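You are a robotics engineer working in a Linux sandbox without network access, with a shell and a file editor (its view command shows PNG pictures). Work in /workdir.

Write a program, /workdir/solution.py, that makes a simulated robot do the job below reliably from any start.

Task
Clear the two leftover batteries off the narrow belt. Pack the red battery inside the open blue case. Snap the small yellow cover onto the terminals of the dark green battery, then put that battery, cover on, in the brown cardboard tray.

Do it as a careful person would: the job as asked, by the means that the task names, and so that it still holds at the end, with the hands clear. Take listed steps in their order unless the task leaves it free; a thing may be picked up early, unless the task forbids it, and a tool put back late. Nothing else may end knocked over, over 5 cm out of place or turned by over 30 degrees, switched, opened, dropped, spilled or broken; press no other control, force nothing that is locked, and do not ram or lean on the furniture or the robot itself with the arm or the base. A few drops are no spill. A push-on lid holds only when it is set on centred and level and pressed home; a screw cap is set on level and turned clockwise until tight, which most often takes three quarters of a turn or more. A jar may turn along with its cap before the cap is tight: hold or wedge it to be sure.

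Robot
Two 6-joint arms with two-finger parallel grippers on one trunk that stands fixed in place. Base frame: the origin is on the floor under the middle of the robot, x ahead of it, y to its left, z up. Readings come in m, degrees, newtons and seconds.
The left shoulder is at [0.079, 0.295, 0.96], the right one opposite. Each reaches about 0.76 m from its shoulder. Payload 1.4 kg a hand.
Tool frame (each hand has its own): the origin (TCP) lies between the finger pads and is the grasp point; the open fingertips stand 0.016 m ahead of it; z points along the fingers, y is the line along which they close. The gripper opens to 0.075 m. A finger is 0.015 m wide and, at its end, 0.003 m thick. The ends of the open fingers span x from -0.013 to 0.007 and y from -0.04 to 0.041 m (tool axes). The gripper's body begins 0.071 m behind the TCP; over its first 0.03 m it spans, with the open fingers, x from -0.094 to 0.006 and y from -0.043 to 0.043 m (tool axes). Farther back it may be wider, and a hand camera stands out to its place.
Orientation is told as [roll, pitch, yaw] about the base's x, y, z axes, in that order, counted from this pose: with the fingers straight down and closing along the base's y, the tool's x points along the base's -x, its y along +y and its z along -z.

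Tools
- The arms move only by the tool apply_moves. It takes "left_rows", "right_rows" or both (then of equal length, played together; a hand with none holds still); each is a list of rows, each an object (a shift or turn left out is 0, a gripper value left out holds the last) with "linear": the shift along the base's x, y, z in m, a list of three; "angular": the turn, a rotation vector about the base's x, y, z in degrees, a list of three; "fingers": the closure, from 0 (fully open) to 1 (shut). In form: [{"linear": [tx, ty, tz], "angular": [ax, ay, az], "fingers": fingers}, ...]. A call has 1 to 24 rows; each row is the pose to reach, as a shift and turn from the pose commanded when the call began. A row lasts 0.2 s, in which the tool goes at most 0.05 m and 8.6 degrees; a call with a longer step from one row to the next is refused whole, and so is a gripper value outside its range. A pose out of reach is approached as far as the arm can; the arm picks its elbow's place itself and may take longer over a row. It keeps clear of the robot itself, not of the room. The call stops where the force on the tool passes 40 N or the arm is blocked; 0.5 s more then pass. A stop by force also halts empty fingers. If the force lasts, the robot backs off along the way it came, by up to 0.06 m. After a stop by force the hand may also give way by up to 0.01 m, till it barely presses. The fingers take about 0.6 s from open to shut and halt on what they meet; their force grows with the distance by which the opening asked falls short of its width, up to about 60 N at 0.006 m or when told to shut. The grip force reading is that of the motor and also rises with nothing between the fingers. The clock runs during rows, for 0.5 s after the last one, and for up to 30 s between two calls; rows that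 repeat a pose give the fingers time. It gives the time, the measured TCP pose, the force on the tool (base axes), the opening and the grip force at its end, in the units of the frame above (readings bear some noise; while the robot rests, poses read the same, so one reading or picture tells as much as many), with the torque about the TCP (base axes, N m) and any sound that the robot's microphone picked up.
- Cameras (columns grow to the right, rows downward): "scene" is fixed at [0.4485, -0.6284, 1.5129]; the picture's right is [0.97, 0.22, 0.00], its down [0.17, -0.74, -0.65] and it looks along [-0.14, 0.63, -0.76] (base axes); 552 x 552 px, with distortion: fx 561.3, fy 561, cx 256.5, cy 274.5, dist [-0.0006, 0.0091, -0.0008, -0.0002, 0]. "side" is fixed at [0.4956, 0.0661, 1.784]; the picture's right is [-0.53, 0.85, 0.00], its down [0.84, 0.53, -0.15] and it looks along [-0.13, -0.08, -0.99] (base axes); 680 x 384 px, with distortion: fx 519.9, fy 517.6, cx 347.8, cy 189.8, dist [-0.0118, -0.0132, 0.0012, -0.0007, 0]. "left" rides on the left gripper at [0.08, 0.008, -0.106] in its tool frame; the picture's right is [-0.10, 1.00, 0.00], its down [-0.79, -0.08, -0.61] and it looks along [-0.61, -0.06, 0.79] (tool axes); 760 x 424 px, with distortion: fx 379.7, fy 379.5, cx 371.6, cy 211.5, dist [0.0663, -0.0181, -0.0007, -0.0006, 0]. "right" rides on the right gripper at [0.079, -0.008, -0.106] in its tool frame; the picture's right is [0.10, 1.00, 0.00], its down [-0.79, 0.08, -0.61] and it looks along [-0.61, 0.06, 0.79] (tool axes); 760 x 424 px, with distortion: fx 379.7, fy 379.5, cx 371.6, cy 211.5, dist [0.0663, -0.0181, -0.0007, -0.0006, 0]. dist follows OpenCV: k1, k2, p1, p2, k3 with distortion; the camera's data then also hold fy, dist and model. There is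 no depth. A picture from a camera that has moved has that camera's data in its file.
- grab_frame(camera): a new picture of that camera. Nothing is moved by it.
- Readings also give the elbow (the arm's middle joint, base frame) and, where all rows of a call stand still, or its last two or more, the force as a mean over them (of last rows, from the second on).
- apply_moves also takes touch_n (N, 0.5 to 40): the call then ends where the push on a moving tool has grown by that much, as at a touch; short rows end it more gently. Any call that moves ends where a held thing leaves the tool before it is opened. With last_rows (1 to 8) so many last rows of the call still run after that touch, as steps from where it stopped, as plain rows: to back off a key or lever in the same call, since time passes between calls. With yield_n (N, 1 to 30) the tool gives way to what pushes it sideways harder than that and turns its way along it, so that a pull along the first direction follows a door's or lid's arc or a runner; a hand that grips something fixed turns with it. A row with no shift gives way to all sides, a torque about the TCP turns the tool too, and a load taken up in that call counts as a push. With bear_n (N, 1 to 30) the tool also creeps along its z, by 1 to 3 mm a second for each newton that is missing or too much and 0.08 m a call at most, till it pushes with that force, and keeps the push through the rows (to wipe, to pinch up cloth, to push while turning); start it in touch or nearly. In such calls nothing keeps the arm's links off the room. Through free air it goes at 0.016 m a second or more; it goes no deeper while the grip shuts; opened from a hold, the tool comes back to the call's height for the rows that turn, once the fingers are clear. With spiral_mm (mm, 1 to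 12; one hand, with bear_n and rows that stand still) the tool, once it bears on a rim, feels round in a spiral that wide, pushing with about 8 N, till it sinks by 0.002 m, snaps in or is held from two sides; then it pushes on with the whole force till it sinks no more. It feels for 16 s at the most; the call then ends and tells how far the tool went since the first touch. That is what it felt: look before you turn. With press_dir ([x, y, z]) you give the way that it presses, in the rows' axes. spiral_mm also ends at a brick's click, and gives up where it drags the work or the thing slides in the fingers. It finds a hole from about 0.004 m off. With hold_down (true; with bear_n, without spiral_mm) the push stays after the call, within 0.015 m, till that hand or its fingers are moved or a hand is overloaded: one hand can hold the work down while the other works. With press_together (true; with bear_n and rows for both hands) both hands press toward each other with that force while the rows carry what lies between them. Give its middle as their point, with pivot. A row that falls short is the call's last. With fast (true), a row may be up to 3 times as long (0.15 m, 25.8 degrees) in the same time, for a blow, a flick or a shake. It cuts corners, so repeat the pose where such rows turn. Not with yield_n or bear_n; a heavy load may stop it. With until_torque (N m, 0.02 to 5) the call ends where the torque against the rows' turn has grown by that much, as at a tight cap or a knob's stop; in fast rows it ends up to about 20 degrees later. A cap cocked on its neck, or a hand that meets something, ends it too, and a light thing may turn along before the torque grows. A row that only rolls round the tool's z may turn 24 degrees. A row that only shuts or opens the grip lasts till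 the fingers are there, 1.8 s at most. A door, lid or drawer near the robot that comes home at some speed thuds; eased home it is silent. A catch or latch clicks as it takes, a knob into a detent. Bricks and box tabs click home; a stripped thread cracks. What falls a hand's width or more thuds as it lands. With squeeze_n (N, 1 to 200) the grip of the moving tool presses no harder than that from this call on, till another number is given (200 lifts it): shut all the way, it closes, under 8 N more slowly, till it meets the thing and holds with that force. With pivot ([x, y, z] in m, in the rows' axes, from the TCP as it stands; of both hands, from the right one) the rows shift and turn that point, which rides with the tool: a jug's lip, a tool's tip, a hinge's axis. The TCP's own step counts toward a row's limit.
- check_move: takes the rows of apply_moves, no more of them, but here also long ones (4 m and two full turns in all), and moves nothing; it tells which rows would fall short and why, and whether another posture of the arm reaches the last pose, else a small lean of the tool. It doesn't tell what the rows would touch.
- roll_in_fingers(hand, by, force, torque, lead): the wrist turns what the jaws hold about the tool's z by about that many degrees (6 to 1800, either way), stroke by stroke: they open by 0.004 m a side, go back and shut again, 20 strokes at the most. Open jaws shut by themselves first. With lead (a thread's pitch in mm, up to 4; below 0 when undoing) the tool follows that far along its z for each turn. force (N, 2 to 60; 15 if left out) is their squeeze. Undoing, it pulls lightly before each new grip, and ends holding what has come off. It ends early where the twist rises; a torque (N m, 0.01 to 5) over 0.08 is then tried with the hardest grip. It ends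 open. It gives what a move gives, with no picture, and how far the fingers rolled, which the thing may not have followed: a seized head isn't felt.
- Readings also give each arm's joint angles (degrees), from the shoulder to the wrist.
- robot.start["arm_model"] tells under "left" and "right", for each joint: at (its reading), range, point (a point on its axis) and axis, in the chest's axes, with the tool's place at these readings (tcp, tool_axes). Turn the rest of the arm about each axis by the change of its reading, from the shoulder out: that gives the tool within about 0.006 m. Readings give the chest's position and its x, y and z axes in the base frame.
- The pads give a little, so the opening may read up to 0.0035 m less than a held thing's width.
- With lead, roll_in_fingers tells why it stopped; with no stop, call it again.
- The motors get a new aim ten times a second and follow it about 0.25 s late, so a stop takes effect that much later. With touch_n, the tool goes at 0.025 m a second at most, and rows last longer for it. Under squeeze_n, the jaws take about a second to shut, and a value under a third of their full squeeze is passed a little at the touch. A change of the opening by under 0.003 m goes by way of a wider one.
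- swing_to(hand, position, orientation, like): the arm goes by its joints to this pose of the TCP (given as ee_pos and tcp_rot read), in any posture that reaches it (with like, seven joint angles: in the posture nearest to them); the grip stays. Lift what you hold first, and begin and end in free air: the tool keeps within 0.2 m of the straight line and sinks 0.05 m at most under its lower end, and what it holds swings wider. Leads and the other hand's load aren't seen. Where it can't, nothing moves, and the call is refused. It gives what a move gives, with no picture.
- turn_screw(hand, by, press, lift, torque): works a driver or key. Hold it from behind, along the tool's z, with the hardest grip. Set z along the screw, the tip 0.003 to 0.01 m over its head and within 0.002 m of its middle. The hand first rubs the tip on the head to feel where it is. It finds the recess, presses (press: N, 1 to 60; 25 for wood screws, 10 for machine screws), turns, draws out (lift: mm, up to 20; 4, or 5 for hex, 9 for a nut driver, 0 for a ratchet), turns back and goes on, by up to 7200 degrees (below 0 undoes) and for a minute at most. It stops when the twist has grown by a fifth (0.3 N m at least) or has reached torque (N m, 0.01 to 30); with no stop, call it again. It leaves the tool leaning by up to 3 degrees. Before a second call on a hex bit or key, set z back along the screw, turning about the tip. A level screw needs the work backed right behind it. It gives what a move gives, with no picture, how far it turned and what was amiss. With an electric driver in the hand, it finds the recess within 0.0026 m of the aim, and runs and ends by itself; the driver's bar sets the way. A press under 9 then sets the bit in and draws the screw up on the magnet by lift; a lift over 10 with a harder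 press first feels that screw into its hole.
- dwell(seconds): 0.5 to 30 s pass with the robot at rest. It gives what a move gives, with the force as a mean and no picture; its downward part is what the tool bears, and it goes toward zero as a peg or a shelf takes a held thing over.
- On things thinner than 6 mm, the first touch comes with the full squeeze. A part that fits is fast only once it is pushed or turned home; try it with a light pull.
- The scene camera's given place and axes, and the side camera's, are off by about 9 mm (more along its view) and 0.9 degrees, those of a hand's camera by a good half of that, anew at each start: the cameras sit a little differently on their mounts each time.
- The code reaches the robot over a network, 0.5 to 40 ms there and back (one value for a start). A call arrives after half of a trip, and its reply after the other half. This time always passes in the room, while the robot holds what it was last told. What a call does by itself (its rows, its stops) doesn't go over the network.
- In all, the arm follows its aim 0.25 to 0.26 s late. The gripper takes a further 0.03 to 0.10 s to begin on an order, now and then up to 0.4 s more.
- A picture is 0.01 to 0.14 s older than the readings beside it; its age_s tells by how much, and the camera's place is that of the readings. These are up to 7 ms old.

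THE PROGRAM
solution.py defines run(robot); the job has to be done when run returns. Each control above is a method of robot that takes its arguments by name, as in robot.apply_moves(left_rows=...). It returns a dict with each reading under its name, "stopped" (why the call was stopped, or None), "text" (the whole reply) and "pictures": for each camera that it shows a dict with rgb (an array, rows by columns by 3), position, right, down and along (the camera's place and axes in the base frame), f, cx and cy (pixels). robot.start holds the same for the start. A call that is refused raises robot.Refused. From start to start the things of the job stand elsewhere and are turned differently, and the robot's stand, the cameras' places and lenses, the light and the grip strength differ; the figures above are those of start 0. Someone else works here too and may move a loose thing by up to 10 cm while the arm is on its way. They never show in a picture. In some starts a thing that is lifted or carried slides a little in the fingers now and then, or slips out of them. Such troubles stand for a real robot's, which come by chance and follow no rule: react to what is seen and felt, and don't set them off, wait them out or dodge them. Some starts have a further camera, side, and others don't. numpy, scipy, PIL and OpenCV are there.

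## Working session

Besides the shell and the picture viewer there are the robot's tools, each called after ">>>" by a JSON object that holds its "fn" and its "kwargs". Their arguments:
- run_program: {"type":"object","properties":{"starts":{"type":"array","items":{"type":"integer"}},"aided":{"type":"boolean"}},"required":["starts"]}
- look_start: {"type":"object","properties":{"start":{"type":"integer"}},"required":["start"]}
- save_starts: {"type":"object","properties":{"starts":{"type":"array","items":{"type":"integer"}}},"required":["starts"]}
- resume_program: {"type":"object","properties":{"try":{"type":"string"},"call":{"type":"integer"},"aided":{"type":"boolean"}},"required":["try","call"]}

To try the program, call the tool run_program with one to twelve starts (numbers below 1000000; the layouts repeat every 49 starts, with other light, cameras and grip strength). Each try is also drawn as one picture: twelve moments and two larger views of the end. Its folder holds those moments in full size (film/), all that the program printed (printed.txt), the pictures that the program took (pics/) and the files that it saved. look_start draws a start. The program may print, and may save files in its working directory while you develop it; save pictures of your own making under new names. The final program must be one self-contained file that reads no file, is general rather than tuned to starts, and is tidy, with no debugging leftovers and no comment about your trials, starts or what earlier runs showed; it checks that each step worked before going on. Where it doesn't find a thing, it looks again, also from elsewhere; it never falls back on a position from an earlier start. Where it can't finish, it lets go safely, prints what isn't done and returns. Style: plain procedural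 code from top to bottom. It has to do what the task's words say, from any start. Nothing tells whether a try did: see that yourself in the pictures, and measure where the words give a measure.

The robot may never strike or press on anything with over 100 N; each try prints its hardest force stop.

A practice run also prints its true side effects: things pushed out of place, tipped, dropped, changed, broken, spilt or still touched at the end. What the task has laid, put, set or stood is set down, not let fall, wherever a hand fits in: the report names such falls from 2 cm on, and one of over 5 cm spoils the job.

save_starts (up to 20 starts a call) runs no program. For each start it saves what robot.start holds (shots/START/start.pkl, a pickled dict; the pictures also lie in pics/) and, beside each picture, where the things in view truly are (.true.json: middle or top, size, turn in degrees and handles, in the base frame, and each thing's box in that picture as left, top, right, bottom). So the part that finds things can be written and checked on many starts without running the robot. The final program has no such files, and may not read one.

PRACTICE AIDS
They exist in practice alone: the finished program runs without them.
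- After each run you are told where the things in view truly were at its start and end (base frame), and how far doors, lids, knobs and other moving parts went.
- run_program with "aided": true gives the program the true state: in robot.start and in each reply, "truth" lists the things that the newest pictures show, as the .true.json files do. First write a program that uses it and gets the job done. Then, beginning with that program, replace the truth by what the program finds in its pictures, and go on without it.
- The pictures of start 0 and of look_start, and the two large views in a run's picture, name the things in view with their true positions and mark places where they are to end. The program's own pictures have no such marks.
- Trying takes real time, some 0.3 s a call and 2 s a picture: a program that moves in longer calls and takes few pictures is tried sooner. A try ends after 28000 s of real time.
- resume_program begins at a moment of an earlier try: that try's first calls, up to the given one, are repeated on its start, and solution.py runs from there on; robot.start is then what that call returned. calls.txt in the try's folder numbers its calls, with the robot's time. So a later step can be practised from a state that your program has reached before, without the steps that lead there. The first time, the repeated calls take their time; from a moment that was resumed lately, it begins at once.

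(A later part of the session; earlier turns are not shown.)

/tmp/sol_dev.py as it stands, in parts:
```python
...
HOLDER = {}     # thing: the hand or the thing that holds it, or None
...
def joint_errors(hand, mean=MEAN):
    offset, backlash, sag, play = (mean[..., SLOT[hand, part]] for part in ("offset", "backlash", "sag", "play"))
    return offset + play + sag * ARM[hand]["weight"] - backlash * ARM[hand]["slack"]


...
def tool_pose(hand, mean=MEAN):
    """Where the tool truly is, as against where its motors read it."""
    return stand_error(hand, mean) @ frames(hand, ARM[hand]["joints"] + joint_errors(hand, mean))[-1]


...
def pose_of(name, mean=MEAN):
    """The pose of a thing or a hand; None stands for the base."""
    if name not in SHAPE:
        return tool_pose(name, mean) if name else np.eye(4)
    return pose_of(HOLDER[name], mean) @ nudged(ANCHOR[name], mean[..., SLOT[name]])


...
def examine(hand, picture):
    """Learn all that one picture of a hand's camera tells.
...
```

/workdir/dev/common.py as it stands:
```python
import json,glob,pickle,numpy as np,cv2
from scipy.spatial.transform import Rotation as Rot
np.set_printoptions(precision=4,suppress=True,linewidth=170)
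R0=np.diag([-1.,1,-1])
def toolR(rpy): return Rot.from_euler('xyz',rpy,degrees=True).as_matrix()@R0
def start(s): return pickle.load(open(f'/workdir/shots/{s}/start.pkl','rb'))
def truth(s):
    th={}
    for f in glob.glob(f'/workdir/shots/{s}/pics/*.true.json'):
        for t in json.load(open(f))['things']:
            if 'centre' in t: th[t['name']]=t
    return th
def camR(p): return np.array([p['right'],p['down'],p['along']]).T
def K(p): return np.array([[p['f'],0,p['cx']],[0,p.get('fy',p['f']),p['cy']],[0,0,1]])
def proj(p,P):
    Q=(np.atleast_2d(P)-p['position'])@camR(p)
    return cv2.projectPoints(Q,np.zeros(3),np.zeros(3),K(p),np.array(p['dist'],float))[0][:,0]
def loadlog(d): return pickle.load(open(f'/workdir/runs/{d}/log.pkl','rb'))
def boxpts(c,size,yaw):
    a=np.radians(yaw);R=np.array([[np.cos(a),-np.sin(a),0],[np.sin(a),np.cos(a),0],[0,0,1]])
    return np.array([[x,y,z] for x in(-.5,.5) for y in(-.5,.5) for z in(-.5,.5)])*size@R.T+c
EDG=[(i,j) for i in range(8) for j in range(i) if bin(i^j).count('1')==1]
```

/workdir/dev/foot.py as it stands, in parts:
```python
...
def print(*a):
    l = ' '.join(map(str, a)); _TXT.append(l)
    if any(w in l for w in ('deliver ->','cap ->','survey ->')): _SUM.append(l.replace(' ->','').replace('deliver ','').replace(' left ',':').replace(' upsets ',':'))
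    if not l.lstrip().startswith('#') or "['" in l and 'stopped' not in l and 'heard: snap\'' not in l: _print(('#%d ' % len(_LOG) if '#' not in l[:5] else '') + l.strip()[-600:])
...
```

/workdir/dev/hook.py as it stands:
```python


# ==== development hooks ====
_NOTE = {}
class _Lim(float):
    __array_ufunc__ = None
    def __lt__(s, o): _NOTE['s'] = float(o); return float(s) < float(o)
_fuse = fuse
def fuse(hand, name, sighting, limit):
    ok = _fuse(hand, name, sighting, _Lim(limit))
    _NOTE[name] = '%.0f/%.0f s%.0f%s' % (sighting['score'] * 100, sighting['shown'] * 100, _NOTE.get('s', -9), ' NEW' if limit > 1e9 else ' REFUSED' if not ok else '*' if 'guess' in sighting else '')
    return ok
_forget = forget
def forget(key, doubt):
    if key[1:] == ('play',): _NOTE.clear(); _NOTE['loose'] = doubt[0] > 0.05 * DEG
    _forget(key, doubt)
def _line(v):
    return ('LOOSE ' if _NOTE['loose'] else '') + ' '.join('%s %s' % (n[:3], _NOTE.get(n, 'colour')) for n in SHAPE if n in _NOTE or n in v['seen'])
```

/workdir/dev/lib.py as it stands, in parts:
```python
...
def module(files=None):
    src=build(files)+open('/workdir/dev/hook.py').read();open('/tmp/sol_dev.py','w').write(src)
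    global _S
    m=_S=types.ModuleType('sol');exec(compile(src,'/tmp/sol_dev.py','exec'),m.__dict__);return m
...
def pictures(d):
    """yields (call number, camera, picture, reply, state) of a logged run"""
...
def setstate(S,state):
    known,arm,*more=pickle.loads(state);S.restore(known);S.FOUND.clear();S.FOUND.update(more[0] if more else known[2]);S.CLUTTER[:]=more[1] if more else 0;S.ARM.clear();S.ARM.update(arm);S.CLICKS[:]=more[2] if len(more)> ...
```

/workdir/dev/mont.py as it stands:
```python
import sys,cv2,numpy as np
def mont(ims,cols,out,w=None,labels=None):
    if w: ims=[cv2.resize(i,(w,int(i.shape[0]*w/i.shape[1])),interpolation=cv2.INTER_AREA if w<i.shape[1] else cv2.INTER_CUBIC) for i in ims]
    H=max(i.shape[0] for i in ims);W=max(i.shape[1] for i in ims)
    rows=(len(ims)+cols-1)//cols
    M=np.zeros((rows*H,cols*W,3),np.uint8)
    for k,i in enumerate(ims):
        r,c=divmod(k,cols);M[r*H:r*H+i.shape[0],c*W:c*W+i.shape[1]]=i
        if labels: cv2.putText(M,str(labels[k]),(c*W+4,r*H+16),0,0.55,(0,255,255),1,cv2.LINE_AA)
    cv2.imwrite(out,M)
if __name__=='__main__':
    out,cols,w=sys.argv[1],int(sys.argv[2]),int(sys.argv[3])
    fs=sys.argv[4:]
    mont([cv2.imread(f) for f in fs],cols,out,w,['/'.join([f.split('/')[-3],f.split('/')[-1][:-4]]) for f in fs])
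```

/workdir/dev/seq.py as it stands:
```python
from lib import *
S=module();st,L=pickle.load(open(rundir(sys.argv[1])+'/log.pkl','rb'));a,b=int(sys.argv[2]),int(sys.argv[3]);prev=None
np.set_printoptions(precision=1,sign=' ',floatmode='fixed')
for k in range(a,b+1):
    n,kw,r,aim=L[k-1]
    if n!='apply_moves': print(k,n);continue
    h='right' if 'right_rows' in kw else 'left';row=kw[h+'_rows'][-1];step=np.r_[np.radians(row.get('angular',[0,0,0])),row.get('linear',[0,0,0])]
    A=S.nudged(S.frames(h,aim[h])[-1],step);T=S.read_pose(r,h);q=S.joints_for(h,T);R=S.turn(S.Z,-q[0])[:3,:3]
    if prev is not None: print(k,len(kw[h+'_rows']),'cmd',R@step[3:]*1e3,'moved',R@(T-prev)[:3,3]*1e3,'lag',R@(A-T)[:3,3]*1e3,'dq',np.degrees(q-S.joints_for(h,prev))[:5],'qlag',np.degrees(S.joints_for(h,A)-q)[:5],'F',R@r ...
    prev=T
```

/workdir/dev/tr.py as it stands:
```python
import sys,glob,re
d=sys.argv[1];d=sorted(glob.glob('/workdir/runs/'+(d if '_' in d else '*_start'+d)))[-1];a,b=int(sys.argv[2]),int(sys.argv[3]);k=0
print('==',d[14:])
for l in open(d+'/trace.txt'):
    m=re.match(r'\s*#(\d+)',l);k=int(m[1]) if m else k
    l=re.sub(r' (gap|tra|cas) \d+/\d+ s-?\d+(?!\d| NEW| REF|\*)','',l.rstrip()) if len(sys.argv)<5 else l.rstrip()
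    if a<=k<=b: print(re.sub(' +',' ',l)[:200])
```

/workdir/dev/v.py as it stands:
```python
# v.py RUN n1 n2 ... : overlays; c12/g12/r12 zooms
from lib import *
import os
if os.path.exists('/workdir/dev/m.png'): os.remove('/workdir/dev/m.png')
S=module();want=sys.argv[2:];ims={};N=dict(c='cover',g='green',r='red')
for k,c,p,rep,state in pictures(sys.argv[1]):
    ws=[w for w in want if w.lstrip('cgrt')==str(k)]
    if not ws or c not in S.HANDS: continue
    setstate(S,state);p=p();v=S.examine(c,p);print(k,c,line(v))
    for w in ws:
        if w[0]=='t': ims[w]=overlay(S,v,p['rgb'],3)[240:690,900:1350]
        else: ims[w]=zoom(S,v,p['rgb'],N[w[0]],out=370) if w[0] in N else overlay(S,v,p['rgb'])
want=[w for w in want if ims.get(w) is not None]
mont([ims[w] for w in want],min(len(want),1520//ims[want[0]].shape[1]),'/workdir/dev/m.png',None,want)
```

>>> {"fn": "run_program", "kwargs": {"starts": [31,32,33,34,35,37,38,39]}}

```text
start 31: the program ran to its end; ended at 169 s after 130 calls; force stops 0; side effects: none; picture: runs/019_start31/film.png
truly, at the start (base frame, m): block battery middle [0.52, 0.006, 0.744], turned -146.0 degrees; blue battery case top [0.518, 0.28, 0.738], turned -134.0 degrees; used battery middle [0.436, 0.107, 0.759], turned 174.0 degrees; shipping tray top [0.503, -0.231, 0.74], turned 0.0 degrees; terminal cover middle [0.47, -0.1, 0.741], turned -90.0 degrees; shipping tray middle [0.503, -0.231, 0.771], turned 0.0 degrees; battery case middle [0.518, 0.28, 0.748], turned -134.0 degrees
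truly, at the end (base frame, m): block battery middle [0.507, 0.272, 0.748], turned -133.0 degrees; blue battery case top [0.518, 0.28, 0.738], turned -134.0 degrees; used battery middle [0.504, -0.227, 0.764], turned -96.0 degrees; shipping tray top [0.503, -0.231, 0.74], turned 0.0 degrees; terminal cover middle [0.505, -0.227, 0.791], turned 85.0 degrees; shipping tray middle [0.503, -0.231, 0.771], turned 0.0 degrees; battery case middle [0.518, 0.28, 0.748], turned -134.0 degrees
truly, parts that move: infeed start button slides from 0 (shut) to 3 (open) mm: -0 at the start, -0 to -0 on the way, -0 at the end; infeed mode selector turns from -35 (shut) to 35 (open) degrees: -35 at the start, -35 to -35 on the way, -35 at the end; infeed emergency stop slides from 0 (shut) to 6 (open) mm: 0 at the start, 0 to 0 on the way, 0 at the end; infeed main switch turns from 0 (shut) to 90 (open) degrees: 90 at the start, 90 to 90 on the way, 90 at the end
#12 Setback: the red battery is not where it was
#10 survey:0 #48 red:2 #96 cap:1 #129 green:0 | calls 130 pics 27 cpu 20

start 32: the program ran to its end; ended at 305 s after 276 calls; force stops 0; side effects: none; picture: runs/019_start32/film.png
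truly, at the start (base frame, m): block battery middle [0.459, 0.051, 0.744], turned -149.0 degrees; blue battery case top [0.496, 0.358, 0.738], turned -165.0 degrees; used battery middle [0.422, 0.146, 0.759], turned 100.0 degrees; shipping tray top [0.447, -0.222, 0.74], turned 99.0 degrees; terminal cover middle [0.42, -0.05, 0.741], turned -90.0 degrees; battery case middle [0.496, 0.358, 0.748], turned -165.0 degrees; shipping tray middle [0.447, -0.222, 0.771], turned 99.0 degrees; tape measure middle [0.566, 0.15, 0.768], turned -90.0 degrees
truly, at the end (base frame, m): block battery middle [0.494, 0.359, 0.748], turned -74.0 degrees; blue battery case top [0.496, 0.358, 0.738], turned -165.0 degrees; used battery middle [0.452, -0.221, 0.764], turned 2.0 degrees; shipping tray top [0.447, -0.222, 0.74], turned 99.0 degrees; terminal cover middle [0.452, -0.221, 0.791], turned -178.0 degrees; shipping tray middle [0.447, -0.222, 0.771], turned 99.0 degrees; battery case middle [0.496, 0.358, 0.748], turned -165.0 degrees; tape measure middle [0.566, 0.15, 0.768], turned -90.0 degrees
truly, parts that move: infeed start button slides from 0 (shut) to 3 (open) mm: -0 at the start, -0 to -0 on the way, -0 at the end; infeed emergency stop slides from 0 (shut) to 6 (open) mm: 0 at the start, 0 to 0 on the way, 0 at the end; infeed mode selector turns from -35 (shut) to 35 (open) degrees: -35 at the start, -35 to -35 on the way, -35 at the end; infeed main switch turns from 0 (shut) to 90 (open) degrees: 90 at the start, 90 to 90 on the way, 90 at the end
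#174 Setback: the cover does not snap on
#10 survey:0 #43 red:2 #241 cap:1 #275 green:0 | calls 276 pics 48 cpu 24

start 33: the program ran to its end; ended at 232 s after 167 calls; force stops 0; side effects: none; picture: runs/019_start33/film.png
truly, at the start (base frame, m): block battery middle [0.478, 0.031, 0.744], turned 129.0 degrees; blue battery case top [0.494, 0.276, 0.738], turned -4.0 degrees; used battery middle [0.522, -0.059, 0.759], turned -87.0 degrees; shipping tray top [0.525, -0.399, 0.739], turned 86.0 degrees; terminal cover middle [0.47, -0.15, 0.741], turned -90.0 degrees; battery case middle [0.494, 0.276, 0.748], turned -4.0 degrees; shipping tray middle [0.525, -0.399, 0.77], turned 86.0 degrees
truly, at the end (base frame, m): block battery middle [0.494, 0.277, 0.748], turned 80.0 degrees; blue battery case top [0.494, 0.276, 0.738], turned -4.0 degrees; used battery middle [0.526, -0.403, 0.763], turned 85.0 degrees; shipping tray top [0.525, -0.399, 0.739], turned 86.0 degrees; terminal cover middle [0.526, -0.403, 0.791], turned -94.0 degrees; battery case middle [0.494, 0.276, 0.748], turned -4.0 degrees; shipping tray middle [0.525, -0.399, 0.77], turned 86.0 degrees
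truly, parts that move: infeed mode selector turns from -35 (shut) to 35 (open) degrees: -35 at the start, -35 to -35 on the way, -35 at the end; infeed start button slides from 0 (shut) to 3 (open) mm: -0 at the start, -0 to -0 on the way, -0 at the end; infeed emergency stop slides from 0 (shut) to 6 (open) mm: 0 at the start, 0 to 0 on the way, 0 at the end
#12 Setback: the red battery is not where it was
#10 survey:0 #54 red:3 #83 red:2 #135 cap:1 #166 green:0 | calls 167 pics 35 cpu 27

start 34: the program ran to its end; ended at 158 s after 125 calls; force stops 0; side effects: none; picture: runs/019_start34/film.png
truly, at the start (base frame, m): block battery middle [0.431, 0.112, 0.744], turned 4.0 degrees; blue battery case top [0.488, 0.378, 0.739], turned -157.0 degrees; used battery middle [0.513, -0.035, 0.759], turned -173.0 degrees; shipping tray top [0.498, -0.341, 0.74], turned -178.0 degrees; terminal cover middle [0.47, -0.05, 0.741], turned -90.0 degrees; battery case middle [0.488, 0.378, 0.749], turned -157.0 degrees; shipping tray middle [0.498, -0.341, 0.771], turned -178.0 degrees
truly, at the end (base frame, m): block battery middle [0.485, 0.383, 0.748], turned -74.0 degrees; blue battery case top [0.488, 0.378, 0.738], turned -157.0 degrees; used battery middle [0.496, -0.342, 0.764], turned 99.0 degrees; shipping tray top [0.498, -0.341, 0.74], turned -178.0 degrees; terminal cover middle [0.496, -0.342, 0.791], turned 101.0 degrees; shipping tray middle [0.498, -0.341, 0.771], turned -178.0 degrees; battery case middle [0.488, 0.378, 0.748], turned -157.0 degrees
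truly, parts that move: infeed mode selector turns from -35 (shut) to 35 (open) degrees: -35 at the start, -35 to -35 on the way, -35 at the end; infeed start button slides from 0 (shut) to 3 (open) mm: -0 at the start, -0 to -0 on the way, -0 at the end; infeed emergency stop slides from 0 (shut) to 6 (open) mm: 0 at the start, 0 to 0 on the way, 0 at the end; infeed main switch turns from 0 (shut) to 90 (open) degrees: 90 at the start, 90 to 90 on the way, 90 at the end
#12 Setback: the red battery is not where it was
#10 survey:0 #46 red:2 #95 cap:1 #124 green:0 | calls 125 pics 27 cpu 18

start 35: the program ran to its end; ended at 188 s after 155 calls; force stops 0; side effects: none; picture: runs/019_start35/film.png
truly, at the start (base frame, m): block battery middle [0.594, 0.113, 0.744], turned -120.0 degrees; blue battery case top [0.546, 0.237, 0.738], turned 67.0 degrees; used battery middle [0.527, 0.024, 0.759], turned -43.0 degrees; shipping tray top [0.544, -0.272, 0.74], turned -89.0 degrees; terminal cover middle [0.52, -0.1, 0.741], turned -90.0 degrees; shipping tray middle [0.544, -0.272, 0.771], turned -89.0 degrees; battery case middle [0.546, 0.237, 0.748], turned 67.0 degrees
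truly, at the end (base frame, m): block battery middle [0.545, 0.244, 0.748], turned -107.0 degrees; blue battery case top [0.546, 0.237, 0.738], turned 67.0 degrees; used battery middle [0.543, -0.272, 0.764], turned 4.0 degrees; shipping tray top [0.544, -0.272, 0.74], turned -89.0 degrees; terminal cover middle [0.543, -0.272, 0.791], turned -176.0 degrees; shipping tray middle [0.544, -0.272, 0.771], turned -89.0 degrees; battery case middle [0.546, 0.237, 0.748], turned 67.0 degrees
truly, parts that move: infeed mode selector turns from -35 (shut) to 35 (open) degrees: -35 at the start, -35 to -35 on the way, -35 at the end; infeed start button slides from 0 (shut) to 3 (open) mm: -0 at the start, -0 to -0 on the way, -0 at the end; infeed emergency stop slides from 0 (shut) to 6 (open) mm: 0 at the start, 0 to 0 on the way, 0 at the end; infeed main switch turns from 0 (shut) to 90 (open) degrees: 90 at the start, 90 to 90 on the way, 90 at the end
#10 survey:0 #47 red:2 #80 cap:2 #121 cap:1 #154 green:0 | calls 155 pics 34 cpu 23

start 37: the program ran to its end; ended at 200 s after 160 calls; force stops 0; side effects: none; picture: runs/019_start37/film.png
truly, at the start (base frame, m): block battery middle [0.559, 0.142, 0.744], turned 72.0 degrees; blue battery case top [0.584, 0.243, 0.738], turned 150.0 degrees; used battery middle [0.561, -0.011, 0.759], turned 129.0 degrees; shipping tray top [0.563, -0.234, 0.74], turned 3.0 degrees; terminal cover middle [0.52, -0.1, 0.741], turned -90.0 degrees; shipping tray middle [0.563, -0.234, 0.771], turned 3.0 degrees
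truly, at the end (base frame, m): block battery middle [0.572, 0.252, 0.748], turned 148.0 degrees; blue battery case top [0.584, 0.243, 0.738], turned 150.0 degrees; used battery middle [0.565, -0.235, 0.764], turned -166.0 degrees; shipping tray top [0.563, -0.234, 0.74], turned 3.0 degrees; terminal cover middle [0.565, -0.235, 0.791], turned 14.0 degrees; shipping tray middle [0.563, -0.234, 0.771], turned 3.0 degrees; battery case middle [0.584, 0.243, 0.748], turned 150.0 degrees
truly, parts that move: infeed mode selector turns from -35 (shut) to 35 (open) degrees: -35 at the start, -35 to -35 on the way, -35 at the end; infeed start button slides from 0 (shut) to 3 (open) mm: -0 at the start, -0 to -0 on the way, -0 at the end; infeed emergency stop slides from 0 (shut) to 6 (open) mm: 0 at the start, 0 to 0 on the way, 0 at the end; infeed main switch turns from 0 (shut) to 90 (open) degrees: 90 at the start, 90 to 90 on the way, 90 at the end
#10 survey:0 #39 red:2 #90 cap:1 #121 green:1 #159 green:0 | calls 160 pics 35 cpu 23

start 38: the program ran to its end; ended at 193 s after 153 calls; force stops 0; side effects: none; picture: runs/019_start38/film.png
truly, at the start (base frame, m): block battery middle [0.435, 0.055, 0.744], turned 68.0 degrees; blue battery case top [0.492, 0.283, 0.738], turned -19.0 degrees; used battery middle [0.432, 0.111, 0.759], turned -35.0 degrees; shipping tray top [0.454, -0.298, 0.74], turned -162.0 degrees; terminal cover middle [0.42, -0.1, 0.741], turned -90.0 degrees; shipping tray middle [0.454, -0.298, 0.771], turned -162.0 degrees; battery case middle [0.492, 0.283, 0.748], turned -19.0 degrees; tape measure middle [0.65, 0.21, 0.768], turned -90.0 degrees
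truly, at the end (base frame, m): block battery middle [0.493, 0.281, 0.748], turned -105.0 degrees; blue battery case top [0.492, 0.283, 0.738], turned -19.0 degrees; used battery middle [0.455, -0.297, 0.764], turned -165.0 degrees; shipping tray top [0.454, -0.298, 0.74], turned -162.0 degrees; terminal cover middle [0.455, -0.297, 0.791], turned -164.0 degrees; shipping tray middle [0.454, -0.298, 0.771], turned -162.0 degrees; battery case middle [0.492, 0.283, 0.748], turned -19.0 degrees; tape measure middle [0.65, 0.21, 0.768], turned -90.0 degrees
truly, parts that move: infeed start button slides from 0 (shut) to 3 (open) mm: -0 at the start, -0 to -0 on the way, -0 at the end; infeed mode selector turns from -35 (shut) to 35 (open) degrees: -35 at the start, -35 to -35 on the way, -35 at the end; infeed emergency stop slides from 0 (shut) to 6 (open) mm: 0 at the start, 0 to 0 on the way, 0 at the end; infeed main switch turns from 0 (shut) to 90 (open) degrees: 90 at the start, 90 to 90 on the way, 90 at the end
#10 survey:0 #43 red:2 #92 cap:1 #122 green:1 #152 green:0 | calls 153 pics 33 cpu 21

start 39: the program ran to its end; ended at 199 s after 163 calls; force stops 0; side effects: none; picture: runs/019_start39/film.png
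truly, at the start (base frame, m): block battery middle [0.439, 0.158, 0.744], turned -100.0 degrees; blue battery case top [0.556, 0.328, 0.738], turned -98.0 degrees; used battery middle [0.549, 0.027, 0.759], turned -53.0 degrees; shipping tray top [0.51, -0.272, 0.74], turned -164.0 degrees; terminal cover middle [0.47, -0.1, 0.741], turned -90.0 degrees; shipping tray middle [0.51, -0.272, 0.771], turned -164.0 degrees; battery case middle [0.556, 0.328, 0.748], turned -98.0 degrees
truly, at the end (base frame, m): block battery middle [0.555, 0.329, 0.748], turned -12.0 degrees; blue battery case top [0.556, 0.328, 0.738], turned -98.0 degrees; used battery middle [0.509, -0.271, 0.764], turned 8.0 degrees; shipping tray top [0.51, -0.272, 0.74], turned -164.0 degrees; terminal cover middle [0.509, -0.271, 0.791], turned 8.0 degrees; shipping tray middle [0.51, -0.272, 0.771], turned -164.0 degrees; battery case middle [0.556, 0.328, 0.748], turned -98.0 degrees
truly, parts that move: infeed mode selector turns from -35 (shut) to 35 (open) degrees: -35 at the start, -35 to -35 on the way, -35 at the end; infeed start button slides from 0 (shut) to 3 (open) mm: -0 at the start, -0 to -0 on the way, -0 at the end
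#10 survey:0 #42 red:2 #91 cap:1 #126 green:1 #162 green:0 | calls 163 pics 33 cpu 21
```

```bash
cd /workdir/dev; export OMP_NUM_THREADS=1; python3 tr.py 019_start32 43 174 | grep -v "best_goal" | cut -c1-110; python3 tr.py 019_start32 212 236 | cut -c1-110
```

```text
== 019_start32
 #43 l [-0.2 -1.2 0.2] red 86/100 s0
#43 deliver -> red left 2
#43 best_grip -> cover 1.5 left w3 (0.430 -0.054 0.757 h-90 t20)
 #46 l [-0.4 -0.5 -1. ] cov 94/100 s4
#46 best_grip -> cover 0.6 left w3 (0.430 -0.053 0.758 h-90 t20)
#49 lower_to -> [-1.6 0.4 1.4] tilt 0.4 lag 1.0 Fz 2.3
 #50 l [ 0.1 -0.3 -0.5] cov 93/100 s3
#53 lower_to -> [ 0.1 -0.2 -1. ] tilt 0.3 lag 1.0 Fz 0.8
 #54 l [ 0.2 -0.1 0.3] cov 93/78 s1
#55 lower_to -> [0.3 0.1 0. ] tilt 0.3 lag 0.9 Fz 1.7
#63 touch_down -> [-0.4 0.9 -0.4] tilt 0.8 lag 1.6 Fz 3.7
#65 grasp -> opening 1.9
 #67 l [ 0. 0.3 -0.2] cov 85/55 s4
 #69 l [ 0.5 -1.2 0.4] gre 91/75 s6 cov 81/55 s1
#74 lower_to -> [0.4 0.6 0.2] tilt 0.3 lag 0.5 Fz 1.1
 #75 l [-0.1 0.9 -0. ] gre 85/79 s2 cov 88/55 s1
#78 lower_to -> [ 0.8 -0.5 0.8] tilt 0.5 lag 0.5 Fz 0.7
 #79 l [-0.2 -0.3 0. ] gre 85/72 s1 cov 90/53 s1
#91 lower_to -> [ 0. -0.5 -1.1] tilt 0.4 lag 0.5 Fz 1.4
#96 touch_down -> [ 0.5 0.3 -1. ] tilt 1.1 lag 1.2 Fz 3.9
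 #101 l [0.1 0.2 0. ] gre 97/81 s0 cov 90/53 s0
 #103 l [-0.1 -0.4 0.1] gre 88/86 s3 cov 85/55 s0
#106 lower_to -> [-1. 1.1 -0.7] tilt 0.4 lag 0.7 Fz 1.2
 #107 l [ 0.4 0.6 -0. ] gre 91/76 s1 cov 91/55 s0
#109 lower_to -> [-0.7 0. 1.3] tilt 0.4 lag 0.5 Fz 1.3
 #110 l [-0.2 -0.2 -0. ] gre 86/71 s0 cov 91/55 s0
#113 lower_to -> [-0.1 -0.4 0.2] tilt 0.7 lag 0.7 Fz 1.7
#120 touch_down -> [ 0.3 -0.3 -1. ] tilt 1.1 lag 1.2 Fz 3.8
 #125 l [ 0.1 0. -0. ] gre 97/80 s0 cov 91/54 s0
 #127 l [-0.3 0.1 -0. ] gre 86/94 s3 cov 86/55 s0
#130 lower_to -> [0.7 0.8 0.6] tilt 0.1 lag 0.3 Fz 1.4
 #131 l [0.6 0.1 0.1] gre 95/79 s1 cov 88/54 s1
#133 lower_to -> [-0.6 -0.1 1.2] tilt 1.4 lag 0.5 Fz 0.7
 #134 l [-0.3 -0.2 -0.1] gre 96/82 s1 cov 91/55 s1
#140 lower_to -> [-0.6 0.2 -1.7] tilt 1.4 lag 0.3 Fz 1.0
#145 touch_down -> [ 0.3 -0.2 -1. ] tilt 1.4 lag 1.3 Fz 4.5
 #150 l [0.2 0.1 0. ] gre 97/80 s1 cov 90/54 s0
 #152 l [-0.3 -0.3 0. ] gre 94/85 s3 cov 84/55 s0
#157 lower_to -> [ 0.9 -0.7 -0.3] tilt 0.2 lag 0.2 Fz 0.3
 #158 l [ 0.2 0.3 -0.1] gre 90/79 s0 cov 89/55 s0
#160 lower_to -> [-1.2 -0.3 0.2] tilt 0.9 lag 0.5 Fz 1.0
 #161 l [ 0.8 -0.3 0.5] gre 90/70 s1 cov 90/55 s0
#164 lower_to -> [ 0.1 -0.2 -0.5] tilt 0.7 lag 0.5 Fz 0.8
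#171 touch_down -> [ 1. -0.8 -0.8] tilt 1.1 lag 1.1 Fz 4.8
Setback: the cover does not snap on
== 019_start32
#213 grasp -> opening 1.9
 #215 l [-0.4 0.1 -0.3] cov 87/50 s1
#215 best_goal -> (0.433 0.140 0.803 h-79 t9)
 #217 l [-0.4 -0.3 -0.2] gre 82/97 s1 cov 83/48 s0
#217 best_goal -> (0.433 0.140 0.804 h-79 t8)
#219 lower_to -> [ 0.2 0.9 -0.3] tilt 0.1 lag 0.2 Fz 0.3
 #220 l [ 0.2 -0.3 0.2] gre 85/68 s1 cov 88/51 s0
#223 lower_to -> [-0.5 -0. -0.3] tilt 0.5 lag 0.5 Fz 1.1
 #224 l [-0.1 0.1 -0. ] gre 85/60 s0 cov 94/49 s0
#229 lower_to -> [ 0.3 0.3 -0.7] tilt 0.5 lag 0.3 Fz 1.3
 #232 ['heard: snap']
#235 touch_down -> [ 0.3 -0.1 -0.6] tilt 0.8 lag 1.5 Fz 4.0
```

```bash
cd /workdir/dev; export OMP_NUM_THREADS=1; python3 seq.py 019_start32 111 123 | cut -c1-75,140-;  python3 seq.py 019_start32 228 238| cut -c1-75,140-; cat > t1.py <<'E'
from lib import *
S=module();np.set_printoptions(precision=1)
for k,c,p,rep,state in pictures(sys.argv[1]):
    setstate(S,state)
    if S.HOLDER.get('cover')==c:
        v=S.examine(c,p());H=S.inv(S.tool_pose(c))@S.pose_of('cover');G=S.pose_of('green')
        print(k,'inhand',H[:3,3]*1e3,np.degrees(H[:2,2]),'green',G[:3,3]*1e3,np.degrees(G[:2,2]),np.degrees(np.arctan2(G[1,0],G[0,0])).round(1),np.degrees(S.joint_errors(c)))
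E
python3 t1.py 019_start32; python3 v.py 019_start32 g69 c79 c110 c134 g103 g217 c220 c224
```

```text
112 2 cmd [-0.6  0.4 -2.4] moved [-0.2  1.1 -2.3] lag [-1.6 -0.7 -5.6] dq [2  0.3  2.3]
113 2 cmd [-0.6  0.7 -0.9] moved [-0.5 -0.0 -1.3] lag [-1.6 -0.1 -5.2] dq [3  0.3  1.7]
114 2 cmd [-0.1  0.5 -1.5] moved [ 0.3  0.2 -0.6] lag [-2.0  0.1 -6.1] dq [1 -0.2  2.5]
115 2 cmd [-0.2  0.3 -1.5] moved [-0.2  0.3 -1.6] lag [-2.0  0.1 -6.0] dq [4 -0.4  1.5]
116 2 cmd [ 0.3  0.3 -1.5] moved [-0.1 -0.1 -1.6] lag [-1.7  0.5 -5.9] dq [6 -0.6  2.0]
117 2 cmd [ 0.3  0.3 -1.5] moved [ 0.2  0.2 -1.0] lag [-1.7  0.7 -6.3] dq [8  0.0  2.1]
118 2 cmd [-0.2  0.2 -1.5] moved [ 0.1  0.0 -0.1] lag [-1.9  0.9 -7.7] dq [3 -0.7  3.2]
119 2 cmd [-2.6 -0.9 -0.2] moved [-0.0 -0.2  0.1] lag [-4.5  0.2 -8.0] dq [5  0.3  2.8]
120 2 cmd [-2.1 -0.2 -2.2] moved [ 0.1  0.1 -0.1] lag [ -6.7  -0.2 -10.1] d-2.8 -0.4  3.8]
121 3 cmd [-4.2  0.1 -4.7] moved [-0.1 -0.2 -0.1] lag [-10.7   0.1 -14.8] d-3.3 -0.6  5.3]
122 4 cmd [-8.8 -0.2 -9.1] moved [-0.4 -0.7 -0.3] lag [-19.2   0.6 -23.6] d-2.1  0.8  9.8]
123 7 cmd [19.2 -0.6 23.6] moved [ 1.0  0.9  0.5] lag [-1.0 -0.9 -0.5] dq [5 -0.8  0.5]
229 2 cmd [-1.3 -0.7  0.1] moved [-0.8  0.2 -0.6] lag [-1.2 -0.2 -2.4] dq [3  0.4  1.3]
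230 2 cmd [ 0.1 -0.4 -1.9] moved [ 0.0  0.1 -0.9] lag [-1.2 -0.7 -3.4] dq [6  0.1  1.1]
231 2 cmd [-0.1 -0.2 -1.7] moved [ 0.6 -0.1 -0.2] lag [-1.9 -0.9 -4.9] dq [3  0.0  1.8]
232 2 cmd [-2.1  0.6 -3.0] moved [-0.3 -0.3 -2.6] lag [-3.7 -0.0 -5.3] dq [3 -0.2  2.7]
233 2 cmd [-0.3 -0.2 -1.6] moved [ 0.0 -0.3 -0.1] lag [-4.1  0.1 -6.8] dq [9 -0.8  3.2]
234 2 cmd [ 0.0 -0.4 -1.1] moved [-0.0 -0.2  0.0] lag [-4.0 -0.1 -7.9] dq [6 -0.4  3.1]
235 2 cmd [-1.7 -0.5 -2.4] moved [-0.2 -0.2 -0.1] lag [ -5.5  -0.4 -10.2] d 0.7  0.9  4.0]
236 3 cmd [-3.6 -0.8 -4.8] moved [-0.0  0.1 -0.2] lag [ -9.0  -1.3 -14.8] d-2.2 -0.5  5.9]
237 3 cmd [-6.7 -1.1 -9.4] moved [-0.4 -0.1 -0.3] lag [-15.3  -2.3 -23.9] d-1.8  0.6 10.0]
238 6 cmd [ 15.4   2.3  23.9] moved [ 1.2  0.6  0.9] lag [-1.2 -0.6 -0.9] d 1.6 -0.3  0.9]
67 inhand [ 3.   0.1 17.8] [-18.   -0.1] green [432.3 139.2 759.2] [-0.9 -2.1] -80.4 [-0.1 -0.3  0.2 -3.5 -0.4  2. ]
69 inhand [ 2.6 -0.  18.4] [-16.9  -0.1] green [432.7 139.9 759.2] [-0.9 -1.9] -80.2 [-0.3 -0.5  0.2 -3.7 -0.7  1.9]
75 inhand [ 2.5  0.  18.5] [-16.6   0. ] green [432.6 140.  759.2] [-0.8 -1.7] -80.2 [ 0.  -0.7  0.4 -3.7 -0.5  1.8]
79 inhand [ 2.3 -0.1 19. ] [-15.7   0.1] green [432.7 140.1 759.2] [-0.8 -1.6] -80.2 [-0.1 -0.8  0.5 -3.8 -0.5  1.8]
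101 inhand [ 2.2 -0.1 19. ] [-15.9   0.1] green [433.1 139.7 759.2] [-0.7 -1.6] -79.5 [-0.3 -0.8  0.5 -3.8 -0.4  1.9]
103 inhand [ 2.1 -0.1 19. ] [-15.    0.1] green [433.  140.2 759.1] [-0.7 -1.2] -79.4 [-0.2 -0.7  0.4 -3.9 -0.5  1.8]
107 inhand [ 2.  -0.1 19.1] [-14.6   0.2] green [432.9 140.  759.1] [-0.6 -1.1] -79.6 [ 0.  -0.7  0.5 -3.8 -0.5  1.8]
110 inhand [ 2.  -0.1 19.1] [-14.5   0.2] green [432.9 140.  759.2] [-0.6 -1.1] -79.6 [ 0.1 -0.7  0.5 -3.8 -0.5  1.9]
125 inhand [ 2.2 -0.1 18.8] [-15.3   0.3] green [432.9 139.9 759.2] [-0.4 -1.1] -79.7 [-0.2 -0.7  0.5 -3.9 -0.5  1.9]
127 inhand [ 2.1 -0.1 18.9] [-14.2   0.3] green [433.1 140.  759.1] [-0.5 -0.5] -79.2 [-0.2 -0.7  0.4 -3.8 -0.4  1.9]
131 inhand [ 2.3 -0.1 18.9] [-15.1   0.3] green [433.  139.9 759.2] [-0.5 -0.5] -79.3 [-0.  -0.7  0.4 -3.8 -0.5  1.9]
134 inhand [ 2.1 -0.1 19. ] [-14.5   0.3] green [433.1 140.  759.2] [-0.4 -0.5] -79.2 [-0.  -0.7  0.5 -3.9 -0.5  1.9]
150 inhand [ 2.2 -0.1 18.8] [-15.1   0.3] green [433.1 139.9 759.2] [-0.8 -0.6] -79.7 [-0.2 -0.7  0.5 -3.9 -0.4  1.9]
152 inhand [ 2.1 -0.1 18.9] [-14.1   0.3] green [433.1 140.4 759.2] [-0.8 -0.2] -79.3 [-0.3 -0.7  0.4 -3.8 -0.5  1.9]
158 inhand [ 2.2 -0.1 18.9] [-14.6   0.4] green [433.  140.3 759.2] [-0.7 -0.3] -79.4 [ 0.1 -0.7  0.4 -3.8 -0.5  1.8]
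161 inhand [ 2.1 -0.1 18.9] [-14.2   0.4] green [433.  140.4 759.2] [-0.7 -0.4] -79.4 [-0.2 -0.8  0.4 -3.9 -0.5  1.8]
179 inhand [ 2.  -0.1 18.9] [-13.3   0.3] green [433.1 140.4 759.2] [-0.9  0. ] -79.1 [-0.1 -0.7  0.5 -3.8 -0.4  1.9]
181 inhand [ 2.  -0.1 19. ] [-12.9   0.4] green [433.1 140.4 759.2] [-0.9  0. ] -79.1 [ 0.1 -0.5  0.5 -3.8 -0.5  1.8]
184 inhand [ 1.9 -0.1 19.1] [-13.4   0.4] green [433.1 140.4 759.2] [-0.9  0. ] -79.1 [-0.1 -0.5  0.5 -3.8 -0.5  1.8]
215 inhand [ 2.8 -0.  16.5] [-8.4  0. ] green [433.9 139.9 759.2] [-0.9  0. ] -79.0 [ 0.  -0.4  0.3 -3.7 -0.4  1.8]
217 inhand [ 2.5 -0.  17. ] [-8.   0.1] green [434.1 140.  759.2] [-0.8 -0.2] -78.8 [-0.2 -0.5  0.2 -3.7 -0.5  1.8]
220 inhand [ 2.4 -0.  17.3] [-7.8  0.2] green [434.  140.1 759.1] [-0.8 -0.3] -78.9 [ 0.1 -0.6  0.2 -3.7 -0.6  1.8]
224 inhand [ 2.3 -0.  17.5] [-7.5  0.2] green [434.  140.1 759.1] [-0.7 -0.4] -78.9 [ 0.1 -0.6  0.2 -3.6 -0.5  1.8]
69 left gap 89/34 s0 gre 91/75 s6 cov 81/55 s1
79 left gap 81/31 s0 gre 85/72 s1 cov 90/53 s1
103 left gap 85/31 s0 gre 88/86 s3 cov 85/55 s0
110 left gap 76/30 s0 gre 86/71 s0 cov 91/55 s0
134 left gap 76/30 s0 gre 96/82 s1 cov 91/55 s1
217 left gap 76/30 s0 gre 82/97 s1 cov 83/48 s0
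220 left gap 74/28 s0 gre 85/68 s1 cov 88/51 s0
224 left gap 74/28 s0 gre 85/60 s0 cov 94/49 s0
```

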